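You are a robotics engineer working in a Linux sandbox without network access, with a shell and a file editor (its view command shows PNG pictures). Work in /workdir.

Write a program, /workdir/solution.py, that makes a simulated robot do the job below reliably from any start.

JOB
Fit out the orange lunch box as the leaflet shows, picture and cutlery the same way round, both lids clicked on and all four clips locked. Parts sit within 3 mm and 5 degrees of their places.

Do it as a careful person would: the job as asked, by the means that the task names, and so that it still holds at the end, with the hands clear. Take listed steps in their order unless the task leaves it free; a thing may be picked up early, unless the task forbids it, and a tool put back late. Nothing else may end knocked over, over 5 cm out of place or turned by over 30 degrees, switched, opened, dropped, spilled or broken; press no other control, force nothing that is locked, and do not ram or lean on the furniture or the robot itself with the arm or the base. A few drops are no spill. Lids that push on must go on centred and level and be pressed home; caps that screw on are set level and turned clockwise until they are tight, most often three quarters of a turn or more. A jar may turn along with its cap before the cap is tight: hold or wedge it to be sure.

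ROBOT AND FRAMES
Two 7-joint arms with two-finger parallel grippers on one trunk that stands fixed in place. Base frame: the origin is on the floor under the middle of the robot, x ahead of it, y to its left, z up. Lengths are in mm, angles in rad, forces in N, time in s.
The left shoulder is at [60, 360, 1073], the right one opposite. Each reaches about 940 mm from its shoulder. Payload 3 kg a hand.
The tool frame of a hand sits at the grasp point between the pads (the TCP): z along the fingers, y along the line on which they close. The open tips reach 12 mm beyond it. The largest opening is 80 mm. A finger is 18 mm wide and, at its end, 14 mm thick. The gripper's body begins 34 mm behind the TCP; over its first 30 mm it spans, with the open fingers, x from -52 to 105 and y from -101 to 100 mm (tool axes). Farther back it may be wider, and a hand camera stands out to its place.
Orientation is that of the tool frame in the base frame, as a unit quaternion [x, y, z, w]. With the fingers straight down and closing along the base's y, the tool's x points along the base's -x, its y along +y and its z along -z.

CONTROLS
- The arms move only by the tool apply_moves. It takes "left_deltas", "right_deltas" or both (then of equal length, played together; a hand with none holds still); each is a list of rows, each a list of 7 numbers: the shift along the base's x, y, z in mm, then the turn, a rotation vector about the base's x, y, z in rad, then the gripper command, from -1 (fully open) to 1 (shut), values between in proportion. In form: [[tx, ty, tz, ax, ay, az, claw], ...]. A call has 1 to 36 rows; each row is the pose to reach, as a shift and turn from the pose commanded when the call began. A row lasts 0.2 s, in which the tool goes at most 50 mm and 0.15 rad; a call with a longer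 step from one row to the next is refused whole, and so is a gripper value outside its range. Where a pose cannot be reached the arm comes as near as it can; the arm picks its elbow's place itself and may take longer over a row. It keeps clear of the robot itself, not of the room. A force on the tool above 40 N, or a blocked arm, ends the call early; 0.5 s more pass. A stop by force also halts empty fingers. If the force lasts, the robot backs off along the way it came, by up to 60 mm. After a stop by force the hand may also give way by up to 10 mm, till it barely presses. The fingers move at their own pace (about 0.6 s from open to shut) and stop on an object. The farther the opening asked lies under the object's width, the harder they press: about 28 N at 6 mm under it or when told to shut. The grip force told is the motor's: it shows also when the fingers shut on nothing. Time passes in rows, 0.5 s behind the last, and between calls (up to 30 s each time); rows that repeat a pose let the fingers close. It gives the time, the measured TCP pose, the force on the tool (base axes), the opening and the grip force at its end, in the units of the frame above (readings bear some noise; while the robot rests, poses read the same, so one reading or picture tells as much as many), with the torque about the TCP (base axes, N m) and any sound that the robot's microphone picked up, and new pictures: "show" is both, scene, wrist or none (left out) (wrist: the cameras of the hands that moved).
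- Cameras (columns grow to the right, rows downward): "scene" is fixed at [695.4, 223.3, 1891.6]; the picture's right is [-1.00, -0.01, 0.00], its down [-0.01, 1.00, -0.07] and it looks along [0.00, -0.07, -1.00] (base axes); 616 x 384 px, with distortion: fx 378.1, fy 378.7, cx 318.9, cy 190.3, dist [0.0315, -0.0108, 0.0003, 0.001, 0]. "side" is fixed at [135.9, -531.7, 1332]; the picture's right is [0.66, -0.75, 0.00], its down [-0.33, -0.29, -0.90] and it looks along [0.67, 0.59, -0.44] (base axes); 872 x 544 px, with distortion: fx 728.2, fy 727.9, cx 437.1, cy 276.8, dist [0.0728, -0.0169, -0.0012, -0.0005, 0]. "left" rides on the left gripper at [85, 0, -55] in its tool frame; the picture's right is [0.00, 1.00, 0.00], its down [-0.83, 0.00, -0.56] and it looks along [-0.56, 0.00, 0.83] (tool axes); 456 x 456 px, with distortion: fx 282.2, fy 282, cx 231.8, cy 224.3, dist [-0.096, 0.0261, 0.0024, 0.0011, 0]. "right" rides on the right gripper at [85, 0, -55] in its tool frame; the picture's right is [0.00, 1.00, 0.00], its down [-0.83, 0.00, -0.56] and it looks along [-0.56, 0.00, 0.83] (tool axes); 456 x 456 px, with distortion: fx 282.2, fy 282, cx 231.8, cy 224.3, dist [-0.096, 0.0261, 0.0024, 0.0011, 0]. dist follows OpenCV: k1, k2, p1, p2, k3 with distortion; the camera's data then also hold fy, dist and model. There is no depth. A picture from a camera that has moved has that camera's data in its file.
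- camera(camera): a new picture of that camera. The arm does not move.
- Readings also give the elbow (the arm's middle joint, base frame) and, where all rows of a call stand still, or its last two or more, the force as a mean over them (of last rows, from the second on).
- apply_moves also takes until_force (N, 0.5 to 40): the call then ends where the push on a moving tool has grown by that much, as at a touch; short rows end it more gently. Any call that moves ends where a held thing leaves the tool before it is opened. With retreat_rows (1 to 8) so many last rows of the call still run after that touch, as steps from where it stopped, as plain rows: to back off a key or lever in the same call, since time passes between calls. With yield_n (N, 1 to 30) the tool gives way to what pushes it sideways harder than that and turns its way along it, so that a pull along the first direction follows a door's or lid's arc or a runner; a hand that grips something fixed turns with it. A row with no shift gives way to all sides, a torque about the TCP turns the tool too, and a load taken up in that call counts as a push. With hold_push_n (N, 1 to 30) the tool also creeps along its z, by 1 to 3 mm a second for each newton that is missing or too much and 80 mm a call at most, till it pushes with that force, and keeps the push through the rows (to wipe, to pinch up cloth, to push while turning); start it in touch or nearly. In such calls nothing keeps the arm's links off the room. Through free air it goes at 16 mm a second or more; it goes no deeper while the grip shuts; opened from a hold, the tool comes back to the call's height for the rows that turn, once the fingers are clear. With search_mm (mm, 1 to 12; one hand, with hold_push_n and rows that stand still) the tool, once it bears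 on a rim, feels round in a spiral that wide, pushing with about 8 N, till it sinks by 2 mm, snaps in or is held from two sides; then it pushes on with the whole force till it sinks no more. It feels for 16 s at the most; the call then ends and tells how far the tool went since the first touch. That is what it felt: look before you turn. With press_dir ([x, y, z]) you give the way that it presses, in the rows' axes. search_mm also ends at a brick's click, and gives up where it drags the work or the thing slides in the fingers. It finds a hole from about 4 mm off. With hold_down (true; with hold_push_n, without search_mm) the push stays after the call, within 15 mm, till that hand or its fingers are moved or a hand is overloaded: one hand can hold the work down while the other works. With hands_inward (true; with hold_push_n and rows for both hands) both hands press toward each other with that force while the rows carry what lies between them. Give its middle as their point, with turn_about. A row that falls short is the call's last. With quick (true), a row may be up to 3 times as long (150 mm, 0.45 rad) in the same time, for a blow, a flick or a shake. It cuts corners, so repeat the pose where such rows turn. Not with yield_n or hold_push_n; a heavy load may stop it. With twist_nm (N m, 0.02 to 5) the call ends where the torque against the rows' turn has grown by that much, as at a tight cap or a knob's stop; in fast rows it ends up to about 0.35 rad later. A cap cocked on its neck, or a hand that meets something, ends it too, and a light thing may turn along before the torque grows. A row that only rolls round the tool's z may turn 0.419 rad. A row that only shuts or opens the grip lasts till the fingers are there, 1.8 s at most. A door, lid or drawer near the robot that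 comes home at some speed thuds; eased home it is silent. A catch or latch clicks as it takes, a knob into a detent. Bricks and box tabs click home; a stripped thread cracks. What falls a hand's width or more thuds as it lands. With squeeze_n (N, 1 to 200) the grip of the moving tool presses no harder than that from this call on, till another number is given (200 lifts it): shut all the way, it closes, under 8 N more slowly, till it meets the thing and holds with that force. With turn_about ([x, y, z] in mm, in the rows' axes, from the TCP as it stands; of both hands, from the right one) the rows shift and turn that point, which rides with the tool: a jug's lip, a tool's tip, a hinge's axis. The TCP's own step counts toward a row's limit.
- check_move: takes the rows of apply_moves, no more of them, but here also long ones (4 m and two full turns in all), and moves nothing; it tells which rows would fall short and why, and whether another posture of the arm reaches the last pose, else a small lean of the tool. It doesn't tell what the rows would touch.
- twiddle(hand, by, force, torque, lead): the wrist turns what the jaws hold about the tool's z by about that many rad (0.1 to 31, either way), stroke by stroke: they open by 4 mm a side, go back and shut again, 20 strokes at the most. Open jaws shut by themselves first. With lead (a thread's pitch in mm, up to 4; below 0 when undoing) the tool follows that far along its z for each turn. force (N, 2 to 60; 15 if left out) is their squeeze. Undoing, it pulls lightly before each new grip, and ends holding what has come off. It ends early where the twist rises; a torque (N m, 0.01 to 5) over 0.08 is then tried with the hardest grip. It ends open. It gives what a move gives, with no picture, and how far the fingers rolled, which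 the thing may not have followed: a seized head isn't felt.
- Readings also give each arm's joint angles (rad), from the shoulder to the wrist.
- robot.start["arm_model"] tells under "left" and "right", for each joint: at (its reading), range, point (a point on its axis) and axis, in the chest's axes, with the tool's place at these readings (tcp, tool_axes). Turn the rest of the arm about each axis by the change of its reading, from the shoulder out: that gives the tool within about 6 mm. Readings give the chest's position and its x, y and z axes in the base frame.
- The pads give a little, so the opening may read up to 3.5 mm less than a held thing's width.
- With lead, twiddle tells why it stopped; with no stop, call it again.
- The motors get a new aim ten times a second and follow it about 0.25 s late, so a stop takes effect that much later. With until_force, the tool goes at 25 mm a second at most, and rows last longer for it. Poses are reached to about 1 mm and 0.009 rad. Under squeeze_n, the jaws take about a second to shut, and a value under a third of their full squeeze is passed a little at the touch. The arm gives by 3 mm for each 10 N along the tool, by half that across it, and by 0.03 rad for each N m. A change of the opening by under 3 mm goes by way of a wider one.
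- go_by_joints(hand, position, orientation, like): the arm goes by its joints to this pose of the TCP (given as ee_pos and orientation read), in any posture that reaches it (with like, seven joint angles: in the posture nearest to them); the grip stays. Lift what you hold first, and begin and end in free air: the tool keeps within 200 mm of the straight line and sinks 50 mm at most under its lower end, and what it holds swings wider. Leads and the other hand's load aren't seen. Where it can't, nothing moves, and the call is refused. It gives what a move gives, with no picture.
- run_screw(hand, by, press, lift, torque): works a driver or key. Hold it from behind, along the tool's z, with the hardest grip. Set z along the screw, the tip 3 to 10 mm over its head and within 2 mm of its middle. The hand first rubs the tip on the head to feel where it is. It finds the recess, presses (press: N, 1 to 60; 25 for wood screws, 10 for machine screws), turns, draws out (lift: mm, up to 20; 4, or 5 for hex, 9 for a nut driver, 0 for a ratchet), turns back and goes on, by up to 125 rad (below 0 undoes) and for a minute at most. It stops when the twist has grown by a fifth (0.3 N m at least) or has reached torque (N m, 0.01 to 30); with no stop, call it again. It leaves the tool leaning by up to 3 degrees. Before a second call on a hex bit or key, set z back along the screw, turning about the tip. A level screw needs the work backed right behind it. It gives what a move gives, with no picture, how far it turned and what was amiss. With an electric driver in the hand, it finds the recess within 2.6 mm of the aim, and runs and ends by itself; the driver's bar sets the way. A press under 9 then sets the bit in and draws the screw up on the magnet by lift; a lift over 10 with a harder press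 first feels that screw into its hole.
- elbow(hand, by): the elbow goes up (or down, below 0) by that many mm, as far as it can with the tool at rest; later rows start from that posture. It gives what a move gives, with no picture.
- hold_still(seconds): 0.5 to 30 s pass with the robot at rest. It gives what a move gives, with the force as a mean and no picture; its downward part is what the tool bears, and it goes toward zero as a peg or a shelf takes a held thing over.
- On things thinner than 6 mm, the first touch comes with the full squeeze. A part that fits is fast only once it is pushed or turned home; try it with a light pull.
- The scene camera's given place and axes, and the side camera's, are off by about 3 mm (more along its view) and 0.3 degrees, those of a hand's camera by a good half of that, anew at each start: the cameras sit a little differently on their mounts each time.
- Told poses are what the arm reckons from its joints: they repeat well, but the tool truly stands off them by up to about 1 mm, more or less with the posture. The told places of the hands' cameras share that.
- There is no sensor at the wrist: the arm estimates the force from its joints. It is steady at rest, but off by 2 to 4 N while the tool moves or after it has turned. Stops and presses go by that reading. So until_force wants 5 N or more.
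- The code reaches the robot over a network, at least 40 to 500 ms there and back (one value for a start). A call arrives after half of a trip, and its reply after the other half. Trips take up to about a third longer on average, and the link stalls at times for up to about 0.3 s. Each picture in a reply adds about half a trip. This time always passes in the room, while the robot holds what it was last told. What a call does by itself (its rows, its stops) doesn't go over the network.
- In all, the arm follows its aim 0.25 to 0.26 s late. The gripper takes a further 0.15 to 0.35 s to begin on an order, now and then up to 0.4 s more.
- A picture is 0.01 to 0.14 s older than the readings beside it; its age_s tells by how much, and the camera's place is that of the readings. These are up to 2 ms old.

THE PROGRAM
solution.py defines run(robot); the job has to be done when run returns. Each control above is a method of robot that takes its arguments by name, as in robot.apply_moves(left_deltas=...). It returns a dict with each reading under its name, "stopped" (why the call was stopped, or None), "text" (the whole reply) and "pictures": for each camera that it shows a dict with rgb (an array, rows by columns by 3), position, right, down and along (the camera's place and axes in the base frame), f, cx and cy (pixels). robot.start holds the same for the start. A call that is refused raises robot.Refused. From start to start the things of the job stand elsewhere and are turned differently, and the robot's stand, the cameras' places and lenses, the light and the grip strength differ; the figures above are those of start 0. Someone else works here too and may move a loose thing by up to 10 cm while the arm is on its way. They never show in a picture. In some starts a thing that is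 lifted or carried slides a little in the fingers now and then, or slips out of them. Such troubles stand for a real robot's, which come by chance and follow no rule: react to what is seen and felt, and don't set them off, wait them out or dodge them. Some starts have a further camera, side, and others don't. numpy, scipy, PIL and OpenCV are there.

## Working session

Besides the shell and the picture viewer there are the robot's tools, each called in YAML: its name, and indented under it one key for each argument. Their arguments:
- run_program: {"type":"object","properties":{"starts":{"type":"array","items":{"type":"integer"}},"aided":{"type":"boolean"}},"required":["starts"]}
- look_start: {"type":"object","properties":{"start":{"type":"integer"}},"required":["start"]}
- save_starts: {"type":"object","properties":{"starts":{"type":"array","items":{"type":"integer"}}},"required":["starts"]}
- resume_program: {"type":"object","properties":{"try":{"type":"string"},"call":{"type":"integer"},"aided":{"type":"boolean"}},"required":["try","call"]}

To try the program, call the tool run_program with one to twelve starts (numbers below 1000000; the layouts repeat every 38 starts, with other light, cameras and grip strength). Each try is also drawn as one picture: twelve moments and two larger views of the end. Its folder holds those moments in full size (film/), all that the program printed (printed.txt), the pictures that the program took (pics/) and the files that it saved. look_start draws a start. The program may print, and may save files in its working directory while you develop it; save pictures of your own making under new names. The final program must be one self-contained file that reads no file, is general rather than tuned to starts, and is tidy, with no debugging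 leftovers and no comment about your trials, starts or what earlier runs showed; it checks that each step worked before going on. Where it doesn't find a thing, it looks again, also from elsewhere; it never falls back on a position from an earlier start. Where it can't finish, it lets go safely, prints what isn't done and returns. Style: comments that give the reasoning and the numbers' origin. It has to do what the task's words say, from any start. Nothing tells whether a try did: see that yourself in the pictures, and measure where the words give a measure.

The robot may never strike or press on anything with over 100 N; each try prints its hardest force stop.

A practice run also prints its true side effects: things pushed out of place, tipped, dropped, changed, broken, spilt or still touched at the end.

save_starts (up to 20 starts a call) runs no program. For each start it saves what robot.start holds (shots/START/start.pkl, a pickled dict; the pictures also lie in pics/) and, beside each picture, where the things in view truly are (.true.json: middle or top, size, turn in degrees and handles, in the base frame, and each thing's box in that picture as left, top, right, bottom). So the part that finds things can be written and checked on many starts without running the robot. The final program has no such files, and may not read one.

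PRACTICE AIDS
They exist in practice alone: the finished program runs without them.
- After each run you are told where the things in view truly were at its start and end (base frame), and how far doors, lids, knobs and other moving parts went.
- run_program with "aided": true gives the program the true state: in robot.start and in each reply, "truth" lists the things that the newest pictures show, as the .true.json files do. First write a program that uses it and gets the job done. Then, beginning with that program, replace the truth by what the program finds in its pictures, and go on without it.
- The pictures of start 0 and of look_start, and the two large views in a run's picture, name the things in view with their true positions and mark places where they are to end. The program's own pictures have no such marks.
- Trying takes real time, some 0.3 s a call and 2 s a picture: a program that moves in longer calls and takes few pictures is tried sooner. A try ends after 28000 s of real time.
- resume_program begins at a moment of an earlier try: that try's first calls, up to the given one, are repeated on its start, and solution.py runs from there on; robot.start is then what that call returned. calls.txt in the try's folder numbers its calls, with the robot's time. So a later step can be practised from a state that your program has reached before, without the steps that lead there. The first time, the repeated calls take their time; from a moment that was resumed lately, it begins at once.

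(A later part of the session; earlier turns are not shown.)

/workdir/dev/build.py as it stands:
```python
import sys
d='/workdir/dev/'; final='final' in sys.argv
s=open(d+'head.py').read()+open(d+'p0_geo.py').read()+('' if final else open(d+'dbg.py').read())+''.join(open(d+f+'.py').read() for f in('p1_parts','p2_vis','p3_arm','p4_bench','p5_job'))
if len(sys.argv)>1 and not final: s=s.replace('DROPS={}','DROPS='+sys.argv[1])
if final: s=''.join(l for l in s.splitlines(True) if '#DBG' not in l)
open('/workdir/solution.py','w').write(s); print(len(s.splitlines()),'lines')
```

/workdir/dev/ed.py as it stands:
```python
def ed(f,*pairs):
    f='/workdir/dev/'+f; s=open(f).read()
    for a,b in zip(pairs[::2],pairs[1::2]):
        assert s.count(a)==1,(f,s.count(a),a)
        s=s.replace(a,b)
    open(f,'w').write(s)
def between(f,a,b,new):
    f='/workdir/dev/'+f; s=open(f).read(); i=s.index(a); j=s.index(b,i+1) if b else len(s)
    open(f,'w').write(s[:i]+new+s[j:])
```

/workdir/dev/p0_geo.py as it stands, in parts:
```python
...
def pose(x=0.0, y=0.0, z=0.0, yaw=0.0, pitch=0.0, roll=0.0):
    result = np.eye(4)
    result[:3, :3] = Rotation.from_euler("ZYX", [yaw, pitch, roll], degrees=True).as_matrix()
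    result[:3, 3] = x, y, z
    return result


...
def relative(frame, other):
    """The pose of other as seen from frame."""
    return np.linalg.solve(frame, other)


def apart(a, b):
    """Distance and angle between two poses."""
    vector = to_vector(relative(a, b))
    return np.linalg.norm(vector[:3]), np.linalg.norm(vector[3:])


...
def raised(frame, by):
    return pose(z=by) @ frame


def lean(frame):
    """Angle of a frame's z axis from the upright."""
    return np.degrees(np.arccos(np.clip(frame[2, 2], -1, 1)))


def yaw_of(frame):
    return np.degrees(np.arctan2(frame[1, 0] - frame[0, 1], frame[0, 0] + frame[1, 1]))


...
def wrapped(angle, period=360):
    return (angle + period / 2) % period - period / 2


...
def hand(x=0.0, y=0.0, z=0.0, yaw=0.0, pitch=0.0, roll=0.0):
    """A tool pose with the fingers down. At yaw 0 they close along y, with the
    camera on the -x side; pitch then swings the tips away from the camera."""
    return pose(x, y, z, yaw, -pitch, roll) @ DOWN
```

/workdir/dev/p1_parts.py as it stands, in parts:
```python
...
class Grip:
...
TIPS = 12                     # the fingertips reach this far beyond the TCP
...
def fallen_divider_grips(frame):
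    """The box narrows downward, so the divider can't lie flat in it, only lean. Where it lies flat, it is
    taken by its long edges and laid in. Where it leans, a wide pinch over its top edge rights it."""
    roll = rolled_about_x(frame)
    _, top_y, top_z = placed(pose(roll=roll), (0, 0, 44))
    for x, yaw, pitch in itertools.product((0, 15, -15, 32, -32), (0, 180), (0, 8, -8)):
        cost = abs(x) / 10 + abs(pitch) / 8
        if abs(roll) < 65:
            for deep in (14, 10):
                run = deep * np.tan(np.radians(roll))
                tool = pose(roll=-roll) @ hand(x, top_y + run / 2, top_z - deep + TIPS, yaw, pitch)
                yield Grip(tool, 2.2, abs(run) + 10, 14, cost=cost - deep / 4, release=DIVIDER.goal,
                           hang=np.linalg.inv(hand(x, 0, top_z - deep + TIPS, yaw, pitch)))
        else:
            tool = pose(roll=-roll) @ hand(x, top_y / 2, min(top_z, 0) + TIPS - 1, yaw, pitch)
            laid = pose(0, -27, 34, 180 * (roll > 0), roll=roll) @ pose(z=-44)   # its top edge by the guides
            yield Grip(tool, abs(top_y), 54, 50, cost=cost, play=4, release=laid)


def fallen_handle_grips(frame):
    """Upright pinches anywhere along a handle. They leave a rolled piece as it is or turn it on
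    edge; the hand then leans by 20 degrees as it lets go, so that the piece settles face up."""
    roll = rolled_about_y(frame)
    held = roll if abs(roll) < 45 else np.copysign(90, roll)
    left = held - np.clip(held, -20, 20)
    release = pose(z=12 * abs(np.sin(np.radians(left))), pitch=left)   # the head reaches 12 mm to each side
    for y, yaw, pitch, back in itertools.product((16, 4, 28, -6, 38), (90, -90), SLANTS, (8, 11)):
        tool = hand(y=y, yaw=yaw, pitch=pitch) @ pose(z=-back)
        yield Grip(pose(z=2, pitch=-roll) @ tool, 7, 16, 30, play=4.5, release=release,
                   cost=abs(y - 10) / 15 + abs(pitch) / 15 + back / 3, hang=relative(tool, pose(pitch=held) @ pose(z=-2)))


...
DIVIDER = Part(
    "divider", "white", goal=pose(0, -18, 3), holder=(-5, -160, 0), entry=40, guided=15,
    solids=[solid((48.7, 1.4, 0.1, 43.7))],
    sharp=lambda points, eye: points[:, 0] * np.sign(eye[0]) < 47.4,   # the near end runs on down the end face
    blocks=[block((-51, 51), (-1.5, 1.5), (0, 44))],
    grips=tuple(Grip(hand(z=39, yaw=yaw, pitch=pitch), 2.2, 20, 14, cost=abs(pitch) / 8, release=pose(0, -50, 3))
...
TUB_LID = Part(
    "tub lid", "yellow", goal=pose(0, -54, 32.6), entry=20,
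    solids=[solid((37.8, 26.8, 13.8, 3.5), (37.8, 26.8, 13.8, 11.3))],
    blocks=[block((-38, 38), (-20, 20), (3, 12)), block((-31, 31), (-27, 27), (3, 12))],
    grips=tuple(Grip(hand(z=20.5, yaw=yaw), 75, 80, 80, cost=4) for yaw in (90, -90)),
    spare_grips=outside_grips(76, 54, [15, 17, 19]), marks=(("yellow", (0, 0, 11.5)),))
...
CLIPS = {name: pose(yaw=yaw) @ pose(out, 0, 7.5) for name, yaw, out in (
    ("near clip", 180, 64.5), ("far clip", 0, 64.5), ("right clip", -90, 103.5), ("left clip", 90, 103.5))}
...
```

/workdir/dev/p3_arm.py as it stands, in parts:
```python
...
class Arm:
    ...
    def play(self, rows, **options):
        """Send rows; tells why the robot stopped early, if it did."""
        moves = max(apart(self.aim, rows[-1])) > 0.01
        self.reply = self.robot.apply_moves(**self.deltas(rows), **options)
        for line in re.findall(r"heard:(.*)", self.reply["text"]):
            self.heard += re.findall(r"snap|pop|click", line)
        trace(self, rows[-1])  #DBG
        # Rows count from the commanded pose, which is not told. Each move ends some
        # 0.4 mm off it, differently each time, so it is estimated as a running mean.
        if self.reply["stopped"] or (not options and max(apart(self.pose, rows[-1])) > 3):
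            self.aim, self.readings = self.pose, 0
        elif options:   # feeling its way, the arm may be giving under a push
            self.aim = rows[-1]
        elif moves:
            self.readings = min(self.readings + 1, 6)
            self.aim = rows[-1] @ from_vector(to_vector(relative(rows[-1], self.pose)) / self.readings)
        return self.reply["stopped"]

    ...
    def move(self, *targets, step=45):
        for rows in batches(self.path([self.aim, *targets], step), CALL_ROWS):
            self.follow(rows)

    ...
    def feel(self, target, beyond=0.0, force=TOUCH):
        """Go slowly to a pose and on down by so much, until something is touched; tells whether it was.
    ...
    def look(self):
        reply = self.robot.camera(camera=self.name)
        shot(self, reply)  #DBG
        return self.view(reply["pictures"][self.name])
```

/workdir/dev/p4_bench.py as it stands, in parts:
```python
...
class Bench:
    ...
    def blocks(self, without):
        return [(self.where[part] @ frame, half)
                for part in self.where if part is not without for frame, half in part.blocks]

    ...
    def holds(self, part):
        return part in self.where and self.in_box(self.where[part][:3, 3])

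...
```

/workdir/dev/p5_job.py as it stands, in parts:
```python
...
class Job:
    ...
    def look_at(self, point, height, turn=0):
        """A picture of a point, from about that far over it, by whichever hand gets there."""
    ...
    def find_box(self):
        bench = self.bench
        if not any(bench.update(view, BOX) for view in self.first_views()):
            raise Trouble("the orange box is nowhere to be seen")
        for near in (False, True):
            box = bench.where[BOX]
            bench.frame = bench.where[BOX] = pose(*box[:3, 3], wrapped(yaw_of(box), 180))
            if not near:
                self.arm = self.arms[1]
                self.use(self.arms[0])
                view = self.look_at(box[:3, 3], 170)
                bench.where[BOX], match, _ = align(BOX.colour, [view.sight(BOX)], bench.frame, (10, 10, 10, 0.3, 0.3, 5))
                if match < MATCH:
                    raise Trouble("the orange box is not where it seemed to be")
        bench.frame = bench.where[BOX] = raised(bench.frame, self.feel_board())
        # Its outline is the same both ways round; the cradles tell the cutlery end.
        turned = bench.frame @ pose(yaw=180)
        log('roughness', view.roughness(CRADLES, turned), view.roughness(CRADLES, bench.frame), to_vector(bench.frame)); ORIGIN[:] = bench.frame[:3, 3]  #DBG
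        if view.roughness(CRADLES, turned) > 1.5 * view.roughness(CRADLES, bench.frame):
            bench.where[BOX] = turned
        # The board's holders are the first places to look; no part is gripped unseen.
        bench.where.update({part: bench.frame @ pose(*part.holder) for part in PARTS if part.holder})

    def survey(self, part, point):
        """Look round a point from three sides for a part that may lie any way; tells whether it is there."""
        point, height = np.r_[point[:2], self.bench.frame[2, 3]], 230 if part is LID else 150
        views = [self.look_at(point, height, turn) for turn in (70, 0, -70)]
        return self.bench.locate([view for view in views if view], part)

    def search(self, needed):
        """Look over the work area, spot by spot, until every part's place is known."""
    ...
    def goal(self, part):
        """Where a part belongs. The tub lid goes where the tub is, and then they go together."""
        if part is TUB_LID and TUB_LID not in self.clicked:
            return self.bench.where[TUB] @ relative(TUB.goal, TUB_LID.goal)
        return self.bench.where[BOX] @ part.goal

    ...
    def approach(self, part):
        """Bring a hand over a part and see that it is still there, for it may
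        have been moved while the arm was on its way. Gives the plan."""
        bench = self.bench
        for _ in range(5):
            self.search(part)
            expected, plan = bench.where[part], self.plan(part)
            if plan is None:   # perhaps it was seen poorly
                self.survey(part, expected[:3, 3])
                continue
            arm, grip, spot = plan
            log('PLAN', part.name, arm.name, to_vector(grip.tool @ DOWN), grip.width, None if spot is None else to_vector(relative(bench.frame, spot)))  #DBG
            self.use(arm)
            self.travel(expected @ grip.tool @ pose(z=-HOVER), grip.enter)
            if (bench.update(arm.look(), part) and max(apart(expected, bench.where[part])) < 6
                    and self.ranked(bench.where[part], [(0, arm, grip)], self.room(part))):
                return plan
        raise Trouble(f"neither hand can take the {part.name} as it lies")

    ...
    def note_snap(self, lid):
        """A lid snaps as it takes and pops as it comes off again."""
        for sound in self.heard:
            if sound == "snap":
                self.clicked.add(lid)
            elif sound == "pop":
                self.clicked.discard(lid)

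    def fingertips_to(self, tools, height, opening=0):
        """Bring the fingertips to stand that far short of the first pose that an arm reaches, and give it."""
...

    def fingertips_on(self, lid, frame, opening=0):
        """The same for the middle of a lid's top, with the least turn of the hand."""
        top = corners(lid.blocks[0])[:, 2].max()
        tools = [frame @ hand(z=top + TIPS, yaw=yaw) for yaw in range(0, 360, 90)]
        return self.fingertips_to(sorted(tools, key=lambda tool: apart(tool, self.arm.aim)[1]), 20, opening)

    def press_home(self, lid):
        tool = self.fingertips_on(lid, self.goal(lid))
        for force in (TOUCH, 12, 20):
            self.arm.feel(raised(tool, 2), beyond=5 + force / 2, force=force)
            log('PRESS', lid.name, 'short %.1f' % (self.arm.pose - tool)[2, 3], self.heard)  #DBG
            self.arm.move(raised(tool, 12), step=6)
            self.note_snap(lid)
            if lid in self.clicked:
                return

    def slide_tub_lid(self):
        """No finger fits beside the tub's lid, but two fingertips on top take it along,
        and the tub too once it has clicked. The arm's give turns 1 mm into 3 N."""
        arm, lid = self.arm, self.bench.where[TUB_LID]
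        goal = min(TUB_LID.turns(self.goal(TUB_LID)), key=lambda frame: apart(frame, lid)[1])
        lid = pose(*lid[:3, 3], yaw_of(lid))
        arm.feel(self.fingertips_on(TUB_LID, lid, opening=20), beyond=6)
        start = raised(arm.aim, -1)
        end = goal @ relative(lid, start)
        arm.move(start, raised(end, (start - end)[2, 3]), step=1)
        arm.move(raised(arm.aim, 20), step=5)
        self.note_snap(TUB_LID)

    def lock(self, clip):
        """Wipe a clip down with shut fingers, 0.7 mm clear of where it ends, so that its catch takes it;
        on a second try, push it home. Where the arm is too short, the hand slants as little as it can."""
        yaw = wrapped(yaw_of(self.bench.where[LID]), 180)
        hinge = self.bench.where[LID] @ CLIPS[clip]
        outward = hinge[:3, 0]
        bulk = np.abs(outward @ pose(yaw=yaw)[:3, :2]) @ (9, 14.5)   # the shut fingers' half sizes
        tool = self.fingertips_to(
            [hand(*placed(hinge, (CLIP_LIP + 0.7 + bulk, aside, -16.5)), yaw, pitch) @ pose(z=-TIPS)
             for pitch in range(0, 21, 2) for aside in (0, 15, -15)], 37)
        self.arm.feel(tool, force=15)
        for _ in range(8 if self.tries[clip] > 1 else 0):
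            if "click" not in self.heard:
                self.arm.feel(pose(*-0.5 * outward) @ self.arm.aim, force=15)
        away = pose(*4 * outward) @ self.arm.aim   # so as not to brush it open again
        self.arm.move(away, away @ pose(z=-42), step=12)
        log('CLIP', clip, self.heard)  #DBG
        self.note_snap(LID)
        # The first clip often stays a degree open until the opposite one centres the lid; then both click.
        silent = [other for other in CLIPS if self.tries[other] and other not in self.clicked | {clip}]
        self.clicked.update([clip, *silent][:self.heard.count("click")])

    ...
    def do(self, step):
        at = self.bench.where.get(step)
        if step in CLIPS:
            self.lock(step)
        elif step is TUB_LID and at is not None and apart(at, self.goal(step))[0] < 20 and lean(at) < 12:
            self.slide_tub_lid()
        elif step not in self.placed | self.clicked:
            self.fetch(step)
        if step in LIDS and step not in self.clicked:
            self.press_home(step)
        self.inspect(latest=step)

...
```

```bash
cd /workdir/dev && python3 build.py && python3 pc.py 2>&1 | cut -c1-220
```

```text
1520 lines
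044_start100 divider True [   2.  -60.    3.   -0.  -81. -158.] -> ('left', array([  2., -34.,  27.,  -0.,   1.,   2.]), np.float64(29.534339855704506), None) 0s
044_start101 divider False [ -1. -55.   3.   0.   0.   1.] -> ('left', array([ -1., -55.,  42.,   0.,  -0.,   1.]), 20, None) 0s
044_start102 divider True [   4. -114.    1.   69.   -3.   -4.] -> None 0s
    left best gap -3.5 [ -30. -132.   12.   -0.    0.  175.] at [ -36. -102.   56.] 10.0 spots 1 ['-1.3']
    right best gap -3.5 [ -30. -132.   12.   -0.    0.  175.] at [ -36. -102.   56.] 10.0 spots 1 ['-1.3']
044_start103 divider True [ -0. -34.   5.  51.  -1.  -2.] -> ('left', array([ -1., -63.,  35.,  -0.,  -0.,  -2.]), np.float64(22.387426886394252), None) 0s
044_start104 divider True [ -4. -36.   9.  -0.  -1.   0.] -> ('left', array([ -4., -36.,  48.,  -0.,  -1.,   0.]), 20, None) 0s
044_start105 divider False [ -2. -36.   3.   0.   0.  -0.] -> ('left', array([ -2., -36.,  42.,  -0.,  -0.,  -0.]), 20, None) 0s
047_start118 fork False [-107. -260.    0.    0.    0.  -31.] -> ('right', array([-105., -256.,   13.,    0.,   -0.,   59.]), 16, array([ -88., -150.,    0.,    0.,    0.,    0.])) 1s
047_start118 spoon True [ -37. -250.   11.   -4.   -0.    1.] -> ('right', array([ -37., -233.,   23.,   -3.,    3.,   91.]), 18, array([ -88., -150.,    0.,    0.,    0.,    0.])) 1s
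047_start118 box lid False [-3. 72. 46.  0.  0. -0.] -> ('left', array([ -2., 183.,  56.,  -0.,  -0., -90.]), 62, None) 0s
047_start119 fork True [-20.  26.  22.   5. -20. -29.] -> ('left', array([  -2.,   62.,   40.,  -21.,  -12., -117.]), 16, array([ -88., -150.,    0.,    0.,    0.,  120.])) 7s
047_start119 spoon True [  3. -43.  45.   2.   0.   2.] -> ('left', array([  2., -27.,  59.,   2.,   2., -88.]), 18, None) 0s
047_start119 box lid True [ -4. 172.  39.  -6.  -1.  -1.] -> ('left', array([-5., 63., 61., -5.,  4., 89.]), 62, array([-10., 250.,  25.,   0.,   0.,   0.])) 0s
047_start119 box lid True [ -67. -201.   30.   16.   13.  -93.] -> ('right', array([-178., -197.,   39.,   18.,   -1.,   -4.]), 62, None) 0s
047_start120 fork True [ -26. -101.   -2.   94.    5.  -98.] -> ('left', array([  -6., -130.,   23.,    2.,    4.,  -53.]), 16, array([ -88., -195.,   11.,  -36.,   63.,   52.])) 1s
047_start120 box lid False [-3. 64. 46.  0.  0. -0.] -> ('left', array([ -2., 175.,  56.,  -0.,  -0., -90.]), 62, None) 0s
047_start121 fork True [-20.  28.  21. -25.   3. -13.] -> ('left', array([ -16.,   46.,   26.,  -14.,  -11., -102.]), 16, array([ -88., -195.,    0.,    0.,    0.,    0.])) 1s
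047_start121 spoon True [  1. -72.  48.  -6.   0.  -1.] -> ('left', array([  1., -55.,  57.,  -5.,  -5., -91.]), 18, None) 0s
047_start121 box lid True [ -5. 179.  41.  -6.  -0.  -2.] -> ('left', array([-9., 70., 62., -4.,  4., 88.]), 62, array([-10., 250.,  25.,   0.,   0.,   0.])) 0s
047_start122 fork True [-24.  29.  24. -21.  26. -17.] -> None 7s
    left best gap 3.4 [-23.  29.  38. -16.  20.  76.] at [-51.  41.  51.] 0.0 spots 97 ['-8.1', '-8.1', '-8.1']
    right best gap 1.8 [-24.  23.  39.   4.  -5.  77.] at [-56.  19.  52.] 0.0 spots 97 ['-12.3', '-22.2', '-12.3']
047_start122 spoon True [  -5. -109.   35.   55.    0.    0.] -> ('right', array([  -5., -104.,   65.,   43.,  -43.,   83.]), 16, array([ -88., -195.,    0.,    0.,    0.,    0.])) 1s
047_start122 box lid True [ -8. 166.  40.  -6.  -1.   0.] -> ('left', array([-8., 57., 61., -5.,  3., 90.]), 62, array([-10., 250.,  25.,   0.,   0.,   0.])) 0s
047_start123 fork True [-36. -53.  47.  -1. -18.   0.] -> None 1s
    left best gap -0.8 [-36. -59.  60.  -1.  -1. -90.] at [-58. -50.  48.] 0.0 spots 101 ['-7.9', '-7.9', '-23.6']
    right best gap -2.9 [-36. -66.  58.  30. -30.  86.] at [-54. -65.  48.] 4.0 spots 101 ['-24.7', '-24.7', '-29.4']
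047_start123 spoon True [ -30. -274.    5.   88. -156.    3.] -> None 1s
    left best gap -3.6 [ -68. -252.   11.   -8.  -30.  -30.] at [ -54. -246.    7.] 4.0 spots 101 ['-26.5', '-29.6', '-3.0']
    right best gap -3.6 [ -68. -252.   11.   -8.  -30.  -30.] at [ -54. -246.    7.] 4.0 spots 101 ['-26.5', '-29.6', '-3.0']
047_start123 box lid True [ -6. 143.  41.  -6.  -1.   1.] -> ('left', array([-4., 34., 63., -6.,  4., 91.]), 62, array([-10., 250.,  25.,   0.,   0.,   0.])) 0s
047_start124 tub lid False [  24. -228.    0.    0.    0.  166.] -> ('right', array([  24., -228.,   20.,    0.,   -0.,   76.]), 80, None) 0s
047_start124 fork True [-37. -54.  48.  -1.  -0.   1.] -> ('left', array([-37., -38.,  61.,  -0.,  -0., -89.]), 18, None) 0s
047_start124 spoon True [ -18. -159.   12.   -0.    0.   -0.] -> ('left', array([ -18., -143.,   22.,   -0.,   -0.,  -90.]), 18, None) 0s
047_start124 box lid False [-2. 82. 46.  0.  0. -2.] -> ('left', array([  1., 193.,  56.,  -0.,  -0., -92.]), 62, None) 0s
047_start125 fork True [ -57. -256.    8.  -42.  -73.  -35.] -> ('right', array([ -30., -231.,   14.,    1.,   -2.,   40.]), 16, array([ -88., -150.,   11.,  -36.,  -63.,  -52.])) 1s
047_start125 spoon True [ -52. -248.    8.   15.   19.   -9.] -> None 3s
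    left best gap -20.9 [ -43. -208.   28.  -24.  -19. -100.] at [-48. -93.  51.] 22.0 spots 90 ['-25.5', '-11.5', '-10.2']
    right best gap 17.2 [ -44. -213.   30.    2.   -3.   78.] at [ -54. -220.   17.] 0.0 spots 90 ['-10.2', '-8.4', '-8.7']
047_start125 box lid False [-1. 54. 46.  0.  0. -2.] -> ('left', array([  4., 165.,  56.,  -0.,  -0., -92.]), 62, None) 0s
046_start115 tub False [  65. -272.    0.    0.    0.   97.] -> ('left', array([  65., -272.,   31.,   -0.,   -0.,  -83.]), 6.199999999999999, None) 0s
046_start115 tub lid True [  6. -64.  37. -20.  34. 168.] -> None 1s
    left best gap -1.2 [  1. -64.  58. -35.  15.  79.] at [-55. -57.  47.] 0.0 spots 84 ['-3.8', '2.5', '3.3']
    right best gap -1.4 [  1. -64.  58.   9. -33.  87.] at [-55. -70.  44.] 0.0 spots 84 ['-25.9', '-5.0', '3.9']
```

```bash
cd /workdir/dev && cat > e1.py <<'EOF'
from ed import *
ed('p1_parts.py',
"for deep in (14, 10):","for deep in (14, 10, 7):",
"laid = pose(0, -27, 34,","laid = pose(0, -26, 36,",
'''    """Upright pinches anywhere along a handle. They leave a rolled piece as it is or turn it on
    edge; the hand then leans by 20 degrees as it lets go, so that the piece settles face up."""''',
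'''    """Upright pinches anywhere along a handle. They leave a rolled piece as it is or turn it on edge;
    in that case the hand leans by 20 degrees as it lets go, so that the piece settles face up."""''',
"left = held - np.clip(held, -20, 20)","left = np.clip(held, -70, 70)")
between('p5_job.py','    def fingertips_on(','    def press_home(','''    def fingertips_on(self, part, frame, opening=0):
        """The same for the middle of a flat part's upper face, with the least turn of the hand."""
        middle, half = part.blocks[0]
        top = (frame @ middle)[:3, 3] + [0, 0, half.min() + TIPS]
        tools = [hand(*top, yaw_of(frame) + yaw) for yaw in range(0, 360, 90)]
        return self.fingertips_to(sorted(tools, key=lambda tool: apart(tool, self.arm.aim)[1]), 20, opening)

''')
between('p5_job.py','    def slide_tub_lid(','    def lock(','''    def slide(self, part, goal):
        """Where no finger fits beside a part, two fingertips on top take it along,
        and the tub too under a lid that has clicked. The arm's give turns 1 mm into 3 N."""
        arm, at = self.arm, self.bench.where[part]
        arm.feel(self.fingertips_on(part, at, opening=20), beyond=6)
        start = raised(arm.aim, -1)
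        turn = wrapped(yaw_of(goal) - yaw_of(at), 180)
        arm.move(start, pose(*goal[:2, 3], yaw=turn) @ pose(*-at[:2, 3]) @ start, step=1)
        arm.move(raised(arm.aim, 20), step=5)
        self.note_snap(part)

''')
ed('p5_job.py',
'''        for _ in range(5):
            self.search(part)
            expected, plan = bench.where[part], self.plan(part)
            if plan is None:   # perhaps it was seen poorly
                self.survey(part, expected[:3, 3])
''','''        for again in range(5):
            self.search(part)
            expected, plan = bench.where[part], self.plan(part)
            if plan is None:   # perhaps it was seen poorly; if not, it is drawn out from beside the box
                x, y, _ = relative(bench.frame, expected)[:3, 3]
                if again and x > -50 and 100 < abs(y) < 200:
                    self.slide(part, expected := pose(-70 - x) @ expected)
                self.survey(part, expected[:3, 3])
''',
'''        at = self.bench.where.get(step)
        if step in CLIPS:
            self.lock(step)
        elif step is TUB_LID and at is not None and apart(at, self.goal(step))[0] < 20 and lean(at) < 12:
            self.slide_tub_lid()
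        elif step not in self.placed | self.clicked:
''','''        at = self.bench.where.get(step)
        if step in CLIPS:
            self.lock(step)
        elif step is TUB_LID and self.bench.holds(step) and (
                apart(at, self.goal(step))[0] < 20 and lean(at) < 12 or not self.plan(step)):
            self.slide(step, self.goal(step))
        elif step in self.clicked:   # it is on, but hasn't been seen in its place
            self.search(step)
        elif step not in self.placed:
''',
'''                view = self.look_at(box[:3, 3], 170)
''','''                view = self.look_at(box[:3, 3], 170) or self.arm.look()
''')
EOF
python3 e1.py && python3 build.py && python3 pc.py divider 122fork 123fork 125spoon 2>&1 | cut -c1-220; ./rb
```

```text
1525 lines
044_start100 divider True [   2.  -60.    3.   -0.  -81. -158.] -> ('left', array([  2., -34.,  27.,  -0.,   1.,   2.]), np.float64(29.534339855704506), None) 0s
044_start101 divider False [ -1. -55.   3.   0.   0.   1.] -> ('left', array([ -1., -55.,  42.,   0.,  -0.,   1.]), 20, None) 0s
044_start102 divider True [   4. -114.    1.   69.   -3.   -4.] -> None 0s
    left best gap -3.5 [ -30. -132.   12.   -0.    0.  175.] at [ -36. -102.   56.] 10.0 spots 1 ['-0.3']
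    right best gap -3.5 [ -30. -132.   12.   -0.    0.  175.] at [ -36. -102.   56.] 10.0 spots 1 ['-0.3']
044_start103 divider True [ -0. -34.   5.  51.  -1.  -2.] -> ('left', array([ -1., -64.,  38.,  -0.,  -0.,  -2.]), np.float64(18.671198820475976), None) 0s
044_start104 divider True [ -4. -36.   9.  -0.  -1.   0.] -> ('left', array([ -4., -36.,  48.,  -0.,  -1.,   0.]), 20, None) 0s
044_start105 divider False [ -2. -36.   3.   0.   0.  -0.] -> ('left', array([ -2., -36.,  42.,  -0.,  -0.,  -0.]), 20, None) 0s
047_start122 fork True [-24.  29.  24. -21.  26. -17.] -> ('left', array([ -24.,   26.,   36.,  -12.,  -10., -102.]), 16, array([ -88., -195.,    5.,    0.,   23.,    0.])) 1s
047_start123 fork True [-36. -53.  47.  -1. -18.   0.] -> ('left', array([-36., -49.,  60.,  -1.,  -1., -90.]), 16, array([ -75., -180.,    4.,    5.,  -18.,   30.])) 1s
047_start125 spoon True [ -52. -248.    8.   15.   19.   -9.] -> ('right', array([ -47., -224.,   24.,    9.,  -11.,   78.]), 16, array([ -88., -150.,    4.,    0.,   21.,    0.])) 1s
1525 lines
```

resume_program:
  try: "044_start102"
  call: 32
  aided: true

```text
start 102: the program ran to its end; ended at 287 s after 143 calls; force stops 0; side effects: none; picture: runs/050_start102/film.png
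truly, at the start (base frame, mm): lunch box divider middle [730.0, 25.0, 791.0], turned -90.0 degrees; pickle tub middle [743.0, -275.0, 776.0], turned -51.0 degrees; small spoon middle [697.0, -100.0, 784.0], turned -90.0 degrees; small fork middle [655.0, -100.0, 783.0], turned -90.0 degrees; pickle tub lid middle [811.0, -65.0, 775.0], turned -95.0 degrees; balloon lunch box lid middle [725.0, 435.0, 799.0], turned -90.0 degrees; purple lunch box left end clip middle [745.0, -430.0, 932.0], turned to -0.0 degrees (shut 0.0, open 110.0); purple lunch box near side clip middle [685.0, -534.0, 932.0], turned to -0.0 degrees (shut 0.0, open 110.0); orange lunch box right end clip middle [725.0, 321.0, 805.0], turned to 110.0 degrees (shut 0.0, open 110.0); orange lunch box middle [735.0, 185.0, 794.0], turned -90.0 degrees; lunch box work board middle [715.0, 185.0, 779.0], turned -90.0 degrees; purple lunch box lid middle [750.0, -530.0, 941.0], turned -87.0 degrees; purple lunch box middle [750.0, -530.0, 915.0], turned -87.0 degrees; orange lunch box near side clip middle [650.0, 435.0, 805.0], turned to 110.0 degrees (shut 0.0, open 110.0); purple lunch box far side clip middle [814.0, -527.0, 932.0], turned to -0.0 degrees (shut 0.0, open 110.0); lunch box leaflet middle [929.0, 199.0, 893.0], turned -90.0 degrees
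truly, at the end (base frame, mm): lunch box divider middle [737.0, 166.0, 794.0], turned 90.0 degrees; pickle tub middle [743.0, -275.0, 776.0], turned -51.0 degrees; small spoon middle [697.0, -100.0, 784.0], turned -90.0 degrees; small fork middle [655.0, -100.0, 783.0], turned -90.0 degrees; pickle tub lid middle [811.0, -65.0, 775.0], turned -95.0 degrees; balloon lunch box lid middle [725.0, 435.0, 799.0], turned -90.0 degrees; purple lunch box near side clip middle [685.0, -534.0, 932.0], turned to -0.0 degrees (shut 0.0, open 110.0); orange lunch box near side clip middle [650.0, 435.0, 805.0], turned to 109.9 degrees (shut 0.0, open 110.0); purple lunch box left end clip middle [745.0, -430.0, 932.0], turned to -0.0 degrees (shut 0.0, open 110.0); purple lunch box lid middle [750.0, -530.0, 941.0], turned -87.0 degrees; purple lunch box middle [750.0, -530.0, 915.0], turned -87.0 degrees; orange lunch box left end clip middle [725.0, 548.0, 805.0], turned to 109.9 degrees (shut 0.0, open 110.0); orange lunch box right end clip middle [725.0, 321.0, 805.0], turned to 109.9 degrees (shut 0.0, open 110.0); purple lunch box far side clip middle [814.0, -527.0, 932.0], turned to -0.0 degrees (shut 0.0, open 110.0)
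truly, parts that move: purple lunch box left end clip turns from 0 (shut) to 110 (open) degrees: -0 at the start, -0 to -0 on the way, -0 at the end; purple lunch box near side clip turns from 0 (shut) to 110 (open) degrees: -0 at the start, -0 to -0 on the way, -0 at the end; orange lunch box right end clip turns from 0 (shut) to 110 (open) degrees: 110 at the start, 109.9 to 110 on the way, 109.9 at the end; orange lunch box near side clip turns from 0 (shut) to 110 (open) degrees: 110 at the start, 109.9 to 110 on the way, 109.9 at the end; purple lunch box far side clip turns from 0 (shut) to 110 (open) degrees: -0 at the start, -0 to -0 on the way, -0 at the end; orange lunch box far side clip turns from 0 (shut) to 110 (open) degrees: 110 at the start, 109.9 to 110 on the way, 109.9 at the end; orange lunch box left end clip turns from 0 (shut) to 110 (open) degrees: 110 at the start, 109.9 to 110 on the way, 109.9 at the end; right bench cupboard door turns from 0 (shut) to 108 (open) degrees: 0 at the start, 0 to 0 on the way, 0 at the end
the grip on the divider reads 7.2 mm instead of 2.2
the left arm did not get there: out of reach
left: []
```

resume_program:
  try: "044_start103"
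  call: 31
  aided: true

```text
start 103: the program ran to its end; ended at 203 s after 81 calls; force stops 0; side effects: none; picture: runs/051_start103/film.png
truly, at the start (base frame, mm): lunch box divider middle [680.0, -25.0, 791.0], turned -90.0 degrees; pickle tub middle [814.0, -125.0, 776.0], turned 13.0 degrees; small spoon middle [647.0, -150.0, 784.0], turned -90.0 degrees; small fork middle [605.0, -150.0, 783.0], turned -90.0 degrees; pickle tub lid middle [616.0, -266.0, 771.0], turned -75.0 degrees; balloon lunch box lid middle [675.0, 385.0, 799.0], turned -90.0 degrees; purple lunch box left end clip middle [695.0, -480.0, 932.0], turned to -0.0 degrees (shut 0.0, open 110.0); purple lunch box near side clip middle [635.0, -584.0, 932.0], turned to -0.0 degrees (shut 0.0, open 110.0); orange lunch box right end clip middle [675.0, 271.0, 805.0], turned to 110.0 degrees (shut 0.0, open 110.0); purple lunch box lid middle [700.0, -580.0, 941.0], turned -87.0 degrees; purple lunch box middle [700.0, -580.0, 915.0], turned -87.0 degrees; orange lunch box middle [685.0, 135.0, 794.0], turned -90.0 degrees; orange lunch box near side clip middle [600.0, 385.0, 805.0], turned to 110.0 degrees (shut 0.0, open 110.0); lunch box work board middle [665.0, 135.0, 779.0], turned -90.0 degrees; orange lunch box far side clip middle [750.0, 385.0, 805.0], turned to 110.0 degrees (shut 0.0, open 110.0); lunch box leaflet middle [879.0, 149.0, 893.0], turned -90.0 degrees
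truly, at the end (base frame, mm): lunch box divider middle [688.0, 76.0, 787.0], turned -93.0 degrees; pickle tub middle [814.0, -125.0, 776.0], turned 13.0 degrees; small spoon middle [647.0, -150.0, 784.0], turned -90.0 degrees; small fork middle [605.0, -150.0, 783.0], turned -90.0 degrees; pickle tub lid middle [616.0, -266.0, 771.0], turned -75.0 degrees; balloon lunch box lid middle [675.0, 385.0, 799.0], turned -90.0 degrees; purple lunch box near side clip middle [635.0, -584.0, 932.0], turned to -0.0 degrees (shut 0.0, open 110.0); orange lunch box near side clip middle [600.0, 385.0, 805.0], turned to 110.0 degrees (shut 0.0, open 110.0); purple lunch box left end clip middle [695.0, -480.0, 932.0], turned to -0.0 degrees (shut 0.0, open 110.0); purple lunch box lid middle [700.0, -580.0, 941.0], turned -87.0 degrees; purple lunch box middle [700.0, -580.0, 915.0], turned -87.0 degrees; orange lunch box left end clip middle [675.0, 498.0, 805.0], turned to 110.0 degrees (shut 0.0, open 110.0); orange lunch box right end clip middle [675.0, 271.0, 805.0], turned to 110.0 degrees (shut 0.0, open 110.0); orange lunch box far side clip middle [750.0, 385.0, 805.0], turned to 110.0 degrees (shut 0.0, open 110.0)
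truly, parts that move: purple lunch box left end clip turns from 0 (shut) to 110 (open) degrees: -0 at the start, -0 to -0 on the way, -0 at the end; purple lunch box near side clip turns from 0 (shut) to 110 (open) degrees: -0 at the start, -0 to -0 on the way, -0 at the end; orange lunch box right end clip turns from 0 (shut) to 110 (open) degrees: 110 at the start, 110 to 110 on the way, 110 at the end; orange lunch box near side clip turns from 0 (shut) to 110 (open) degrees: 110 at the start, 110 to 110 on the way, 110 at the end; orange lunch box far side clip turns from 0 (shut) to 110 (open) degrees: 110 at the start, 110 to 110 on the way, 110 at the end; pink lunch box right end clip turns from 0 (shut) to 110 (open) degrees: -0 at the start, -0 to -0 on the way, -0 at the end; orange lunch box left end clip turns from 0 (shut) to 110 (open) degrees: 110 at the start, 110 to 110 on the way, 110 at the end
the grip on the divider reads 7.7 mm instead of 2.2
the grip on the divider reads 6.8 mm instead of 2.2
the grip on the divider reads 8.3 mm instead of 2.2
left: ['divider']
```

```bash
cd /workdir/dev && ./lg 050 | grep -vE "^ [0-9.]+ [lr] |measure" | cut -c1-200 | sed 's/| tub .*//'; echo ------; ./lg 051 | grep -A12 PLAN | cut -c1-170 | head -32
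```

```text
RESUMED /workdir/runs/044_start102 divider
STEP divider
TROUBLE TEST DROP
 LOOK 0 | div 736 50 778 y-5 t71 
 LOOK 1 | div 736 50 778 y-5 t71 
 LOOK 2 | div 736 50 778 y-5 t71 
 triangulate divider 0.92 (array([3.4, -114.4, 1.1, 68.8, -3.5, -4.1]), np.float64(69.0))
 LOOK 3 | div 736 50 778 y-5 t71 
STEP divider
 LOOK 4 | div 736 50 778 y-5 t71 
 LOOK 5 | div 736 50 778 y-5 t71 
 LOOK 6 | div 736 50 778 y-5 t71 
 triangulate divider 0.97 (array([3.3, -114.2, 0.8, 69.1, -3.5, -4.]), np.float64(69.0))
 LOOK 7 | div 671 50 777 y6 t74 
 LOOK 8 | div 671 50 777 y6 t74 
 LOOK 9 | div 671 50 777 y6 t74 
 triangulate divider 0.90 (array([-65.1, -114.5, 1.2, 71.6, 2.4, 4.5]), np.float64(72.0))
PLAN divider left [-15. 3.8 23.3 -71.6 0 0.] 41.746912156686754 [0.3 -67.7 22.1 0.2 -105.2 -145.9]
 LOOK 10 | div 671 50 777 y6 t74 
 still divider 0.97
 LOOK 11 | div 735 138 868 y177 t72 
 LOOK 12 | div 735 137 787 y179 t51 
 LOOK 13 | div 735 137 787 y179 t51 
 LOOK 14 | div 735 137 787 y179 t51 
 triangulate divider 0.98 (array([0.3, -65.2, 4.1, 0.1, 77.7, 161.9]), np.float64(51.0))
PLAN divider left [0 3.9 35.9 0 77.9 162.3] 2.2 None
 LOOK 15 | div 735 137 787 y179 t51 
 still divider 0.99
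TROUBLE the grip on the divider reads 7.2 mm instead of 2.2
TROUBLE the left arm did not get there: out of reach
 LOOK 16 | div 738 141 794 y179 t0 
 LOOK 17 | div 738 141 794 y179 t0 
 LOOK 18 | div 738 141 794 y179 t0 
 triangulate divider 0.93 (array([3.5, -43.7, 2.5, -0.2, -0.1, -0.5]), np.float64(0.0))
 LOOK 19 | div 738 141 794 y179 t0 
INSPECT divider 25.1 mm 0.3 deg [1.6 -25.1 0 0 0 -0.3]
STEP divider
PLAN divider left [0 0 39. 0 0 0.] 2.2 None
 LOOK 20 | div 738 141 794 y179 t0 
 LOOK 21 | div 736 166 864 y180 t0 
 confirm orange box 0.99 seen 0.95 [-0.1 0.8 -0.2 0 0 0.]
PUT divider short 0.2 [0.4 0.] []
 LOOK 22 | div 737 166 794 y180 t0 
INSPECT divider 0.2 mm 0.0 deg [0 0.2 0 0 0 -0.]
------
PLAN divider left [0 6.7 43.5 -52.3 0 0.] 2.2 None
 83.7 l [0.2 -64.7 116.1] e1 yaw -1.9 [0.5 0.1] err [-0.1 0.2 -0.2] F -0.1 0.3 -0.8 w 18.5 0.0
 LOOK 4 | div 686 83 787 y-1 t54 | tub 814 -125 776 y103 t0 | spoon 647 -150 784 y0 t0 | fork 605 -150 783 y0 t0 | tlid 616 -266 771 y15 t12 | lid 675 385 799 y0 t0 | box
 still divider 0.97
 85.4 l [0.7 -64. 60.3] e3 yaw -2.5 [-0.8 -0.3] err [0.6 -0.3 0.1] F 0.3 -1.1 -0.4 w 18.5 0.1
 88.5 l [0.9 -63.8 36.5] e3 yaw -2.4 [-0.9 -0.3] err [0.6 0.2 0.3] F 0.2 1.5 2.3 w 18.4 0.1
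 89.8 l [0.9 -64.2 39.4] e3 yaw -2.5 [-0.4 -0.6] err [0.6 -0.2 3.2] F -0.9 1.5 6.6 w 7.7 38.3
 91.7 l [0.6 -64.5 39.2] e2 yaw -2.6 [-0.1 -0.8] err [-0.3 -0.3 -0.2] F 0.4 -0.3 0.1 w 18.9 0.1
TROUBLE the grip on the divider reads 7.7 mm instead of 2.2
 92.7 l [0.8 -64.4 39.5] e2 yaw -2.6 [-0.1 -0.8] err [-0.1 -0.2 0.1] F 0.4 -0.3 -0.1 w 18.9 0.0
 94.5 l [0.7 -64.3 106.6] e2 yaw -2.1 [-0.5 -0.2] err [-0.2 -0.1 -3.4] F 0.1 0.2 -1.4 w 18.9 0.1
 96.5 l [0.9 -47.3 130.2] e-13 yaw 37.3 [-0.3 -0.1] err [-0.3 0.5 -0.1] F -0.6 0.9 0.0 w 79.6 0.0
 98.3 l [1.8 -34.3 150.8] e-25 yaw 69.8 [0 -0.4] err [0.2 -0.2 0.8] F 1.0 1.0 0.6 w 79.6 0.1
--
PLAN divider left [-15. 6.5 44.1 -49.6 0 0.] 2.2 None
 121.4 l [-14.5 -65.6 117.5] e4 yaw -3.1 [0.1 0.3] err [0.1 -0.3 0.1] F 1.2 0.0 -1.1 w 18.4 0.0
 LOOK 9 | div 686 81 787 y-3 t52 | tub 814 -125 776 y103 t0 | spoon 647 -150 784 y0 t0 | fork 605 -150 783 y0 t0 | tlid 616 -266 771 y15 t12 | lid 675 385 799 y0 t0 | box
 still divider 0.97
 123.2 l [-15.3 -64.7 60.5] e6 yaw -3.1 [-0.4 0.4] err [-0.3 0.1 -0.6] F -0.6 1.1 -0.8 w 18.4 0.0
 126.2 l [-14.6 -64.5 38.1] e6 yaw -3.1 [-0.6 0.2] err [0.5 0.3 1.] F 1.0 1.1 3.3 w 18.2 0.1
 127.6 l [-14.5 -65.5 40.7] e5 yaw -3.1 [0.2 -0.] err [0.6 -0.7 3.6] F 0.5 1.0 6.3 w 6.8 37.9
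 129.8 l [-14.5 -65.8 40.4] e5 yaw -3.0 [0.2 0.2] err [0 -0.3 -0.3] F 1.1 -0.7 0.1 w 17.8 0.1
TROUBLE the grip on the divider reads 6.8 mm instead of 2.2
 130.8 l [-14.4 -65.8 40.4] e5 yaw -3.0 [0.2 0.2] err [0.1 -0.3 -0.3] F 1.1 -0.6 0.0 w 17.8 0.0
 132.6 l [-15. -64.3 106.1] e5 yaw -3.0 [-0.3 0.4] err [-0.5 1.2 -3.9] F 0.8 -0.4 -0.6 w 17.8 0.1
 134.6 l [-6.2 -50.2 130.1] e-11 yaw 36.6 [-0.1 0.1] err [-0.1 -1.1 0.1] F 1.4 -0.3 0.8 w 79.7 0.1
 136.4 l [1.2 -36.2 150.4] e-24 yaw 70.0 [0.1 0.3] err [-0.2 0.2 0.4] F 2.4 0.4 1.1 w 79.7 0.0
--
PLAN divider left [-32. 6.4 44.2 -49. 0 0.] 2.2 None
 160.6 l [-26.1 -67.2 116.7] e7 yaw -4.0 [-0.1 0.8] err [-0.1 0.1 0.3] F 1.4 -0.4 -0.6 w 18.2 0.0
 LOOK 14 | div 688 78 787 y-3 t52 | tub 814 -125 776 y103 t0 | spoon 647 -150 784 y0 t0 | fork 605 -150 783 y0 t0 | tlid 616 -266 771 y15 t12 | lid 675 385 799 y0 t0 | bo
 still divider 0.97
```

```bash
cd /workdir/dev && ./lg 050 | grep -B7 -A6 "TROUBLE the grip" | cut -c1-200; cat > e2.py <<'EOF'
from ed import *
ed('p1_parts.py',
'''                yield Grip(tool, 2.2, abs(run) + 10, 14, cost=cost - deep / 4, release=DIVIDER.goal,
                           hang=np.linalg.inv(hand(x, 0, top_z - deep + TIPS, yaw, pitch)))
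''','''                yield Grip(tool, 2.2, abs(run) + 10, 14, cost=cost - deep / 4, play=8, release=DIVIDER.goal,
                           hang=np.linalg.inv(hand(x, 0, 44 - np.hypot(deep, run) + TIPS, yaw, pitch)))
''',
'''    """The box narrows downward, so the divider can't lie flat in it, only lean. Where it lies flat, it is
    taken by its long edges and laid in. Where it leans, a wide pinch over its top edge rights it."""''',
'''    """The box narrows downward, so the divider can't lie flat in it, only lean. Where it lies flat, it is
    taken by its long edges and laid in. Where it leans, a pinch over its top edge rights it as it lifts."""''')
EOF
python3 e2.py; ./rb
```

```text
 218.1 l [0.4 -39.2 109.5] e4 yaw -0.6 [-0.2 -0.1] err [0.1 0.4 -0.1] F -3.7 -2.5 -3.1 w 27.4 0.0
 LOOK 15 | div 735 137 787 y179 t51 | tub 743 -275 776 y39 t0 | spoon 697 -100 784 y0 t0 | fork 655 -100 783 y0 t0 | tlid 811 -65 775 y-5 t0 | lid 725 435 799 y0 t0 | box 736 181 794 y-1 t0
 still divider 0.99
 219.5 l [1.5 -39.5 52.9] e4 yaw -0.8 [0.3 -0.1] err [1.2 0.3 -0.6] F -4.0 -3.0 -2.0 w 27.4 0.0
 222.5 l [0.8 -39.8 29.2] e5 yaw -0.3 [0.3 -0.1] err [0.4 -0.1 -0.3] F 0.4 2.0 1.0 w 27.4 0.0
 223.7 l [3.3 -43.6 41.4] e5 yaw -0.6 [-0.9 -0.7] err [2.9 -3.9 11.9] F 0.6 -3.1 16.3 w 7.2 27.9
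 225.7 l [3.9 -42.9 43.2] e6 yaw -0.7 [-0.9 -0.8] err [0.6 0.7 1.8] F 1.7 2.1 -0.7 w 27.4 0.0
TROUBLE the grip on the divider reads 7.2 mm instead of 2.2
 226.5 l [4. -42.9 43.2] e6 yaw -0.7 [-0.9 -0.8] err [0.7 0.7 1.8] F 1.5 2.1 -0.6 w 27.4 0.1
 228.1 l [0.5 -39.5 97.8] e5 yaw -0.7 [0 -0.1] err [-2.8 4.1 -12.2] F 0.1 2.4 -0.2 w 27.4 0.0
TROUBLE the left arm did not get there: out of reach
 228.9 l [0.5 -39.6 97.8] e5 yaw -0.7 [0 -0.1] err [0 -0.1 0.] F 0.0 2.4 0.1 w 27.4 0.0
 229.8 l [0.3 -39.4 109.9] e5 yaw -0.7 [0 -0.1] err [-0.2 0.1 -0.1] F -0.5 2.1 0.1 w 27.4 0.1
 231.6 l [0.5 -53.8 131.8] e-10 yaw 38.2 [0 0.3] err [0.2 -0.3 0.] F 0.5 0.4 -1.8 w 79.7 0.1
1525 lines
```

resume_program:
  try: "044_start103"
  call: 31
  aided: true

```text
start 103: the program ran to its end; ended at 116 s after 41 calls; force stops 0; side effects: none; picture: runs/052_start103/film.png
truly, at the start (base frame, mm): lunch box divider middle [680.0, -25.0, 791.0], turned -90.0 degrees; pickle tub middle [814.0, -125.0, 776.0], turned 13.0 degrees; small spoon middle [647.0, -150.0, 784.0], turned -90.0 degrees; small fork middle [605.0, -150.0, 783.0], turned -90.0 degrees; pickle tub lid middle [616.0, -266.0, 771.0], turned -75.0 degrees; balloon lunch box lid middle [675.0, 385.0, 799.0], turned -90.0 degrees; purple lunch box left end clip middle [695.0, -480.0, 932.0], turned to -0.0 degrees (shut 0.0, open 110.0); purple lunch box near side clip middle [635.0, -584.0, 932.0], turned to -0.0 degrees (shut 0.0, open 110.0); orange lunch box right end clip middle [675.0, 271.0, 805.0], turned to 110.0 degrees (shut 0.0, open 110.0); purple lunch box lid middle [700.0, -580.0, 941.0], turned -87.0 degrees; purple lunch box middle [700.0, -580.0, 915.0], turned -87.0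 degrees; orange lunch box middle [685.0, 135.0, 794.0], turned -90.0 degrees; orange lunch box near side clip middle [600.0, 385.0, 805.0], turned to 110.0 degrees (shut 0.0, open 110.0); lunch box work board middle [665.0, 135.0, 779.0], turned -90.0 degrees; orange lunch box far side clip middle [750.0, 385.0, 805.0], turned to 110.0 degrees (shut 0.0, open 110.0); lunch box leaflet middle [879.0, 149.0, 893.0], turned -90.0 degrees
truly, at the end (base frame, mm): lunch box divider middle [687.0, 116.0, 794.0], turned -91.0 degrees; pickle tub middle [814.0, -125.0, 776.0], turned 13.0 degrees; small spoon middle [647.0, -150.0, 784.0], turned -90.0 degrees; small fork middle [605.0, -150.0, 783.0], turned -90.0 degrees; pickle tub lid middle [616.0, -266.0, 771.0], turned -75.0 degrees; balloon lunch box lid middle [675.0, 385.0, 799.0], turned -90.0 degrees; purple lunch box near side clip middle [635.0, -584.0, 932.0], turned to -0.0 degrees (shut 0.0, open 110.0); orange lunch box near side clip middle [600.0, 385.0, 805.0], turned to 110.0 degrees (shut 0.0, open 110.0); purple lunch box left end clip middle [695.0, -480.0, 932.0], turned to -0.0 degrees (shut 0.0, open 110.0); purple lunch box lid middle [700.0, -580.0, 941.0], turned -87.0 degrees; purple lunch box middle [700.0, -580.0, 915.0], turned -87.0 degrees; orange lunch box left end clip middle [675.0, 498.0, 805.0], turned to 110.0 degrees (shut 0.0, open 110.0); orange lunch box right end clip middle [675.0, 271.0, 805.0], turned to 110.0 degrees (shut 0.0, open 110.0); orange lunch box far side clip middle [750.0, 385.0, 805.0], turned to 110.0 degrees (shut 0.0, open 110.0)
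truly, parts that move: purple lunch box left end clip turns from 0 (shut) to 110 (open) degrees: -0 at the start, -0 to -0 on the way, -0 at the end; purple lunch box near side clip turns from 0 (shut) to 110 (open) degrees: -0 at the start, -0 to -0 on the way, -0 at the end; orange lunch box right end clip turns from 0 (shut) to 110 (open) degrees: 110 at the start, 110 to 110 on the way, 110 at the end; orange lunch box near side clip turns from 0 (shut) to 110 (open) degrees: 110 at the start, 110 to 110 on the way, 110 at the end; orange lunch box far side clip turns from 0 (shut) to 110 (open) degrees: 110 at the start, 110 to 110 on the way, 110 at the end; pink lunch box right end clip turns from 0 (shut) to 110 (open) degrees: -0 at the start, -0 to -0 on the way, -0 at the end; orange lunch box left end clip turns from 0 (shut) to 110 (open) degrees: 110 at the start, 110 to 110 on the way, 110 at the end
left: []
```

```bash
cd /workdir/dev && cat > e3.py <<'EOF'
from ed import *
ed('p3_arm.py','''(not options and max(apart(self.pose, rows[-1])) > 3):''','''(moves and not options and max(apart(self.pose, rows[-1])) > 3):''')
between('p1_parts.py','            for deep in (14, 10, 7):','        else:\n            tool = pose(roll=-roll) @ hand(x, top_y / 2','''            deep = 8   # any deeper, the fingers would meet the box's end wall
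            run = deep * np.tan(np.radians(roll))
            tool = pose(roll=-roll) @ hand(x, top_y + run / 2, top_z - deep + TIPS, yaw, pitch)
            yield Grip(tool, 2.2, abs(run) + 10, 14, cost=cost, play=8, release=DIVIDER.goal,
                       hang=np.linalg.inv(hand(x, 0, 44 - np.hypot(deep, run) + TIPS, yaw, pitch)))
''')
ed('p1_parts.py','deep = 8 ','deep = 7 ')
EOF
python3 e3.py; python3 build.py "{'fork':1,'spoon':1,'box lid':1,'tries':3}"
```

```text
1525 lines
```

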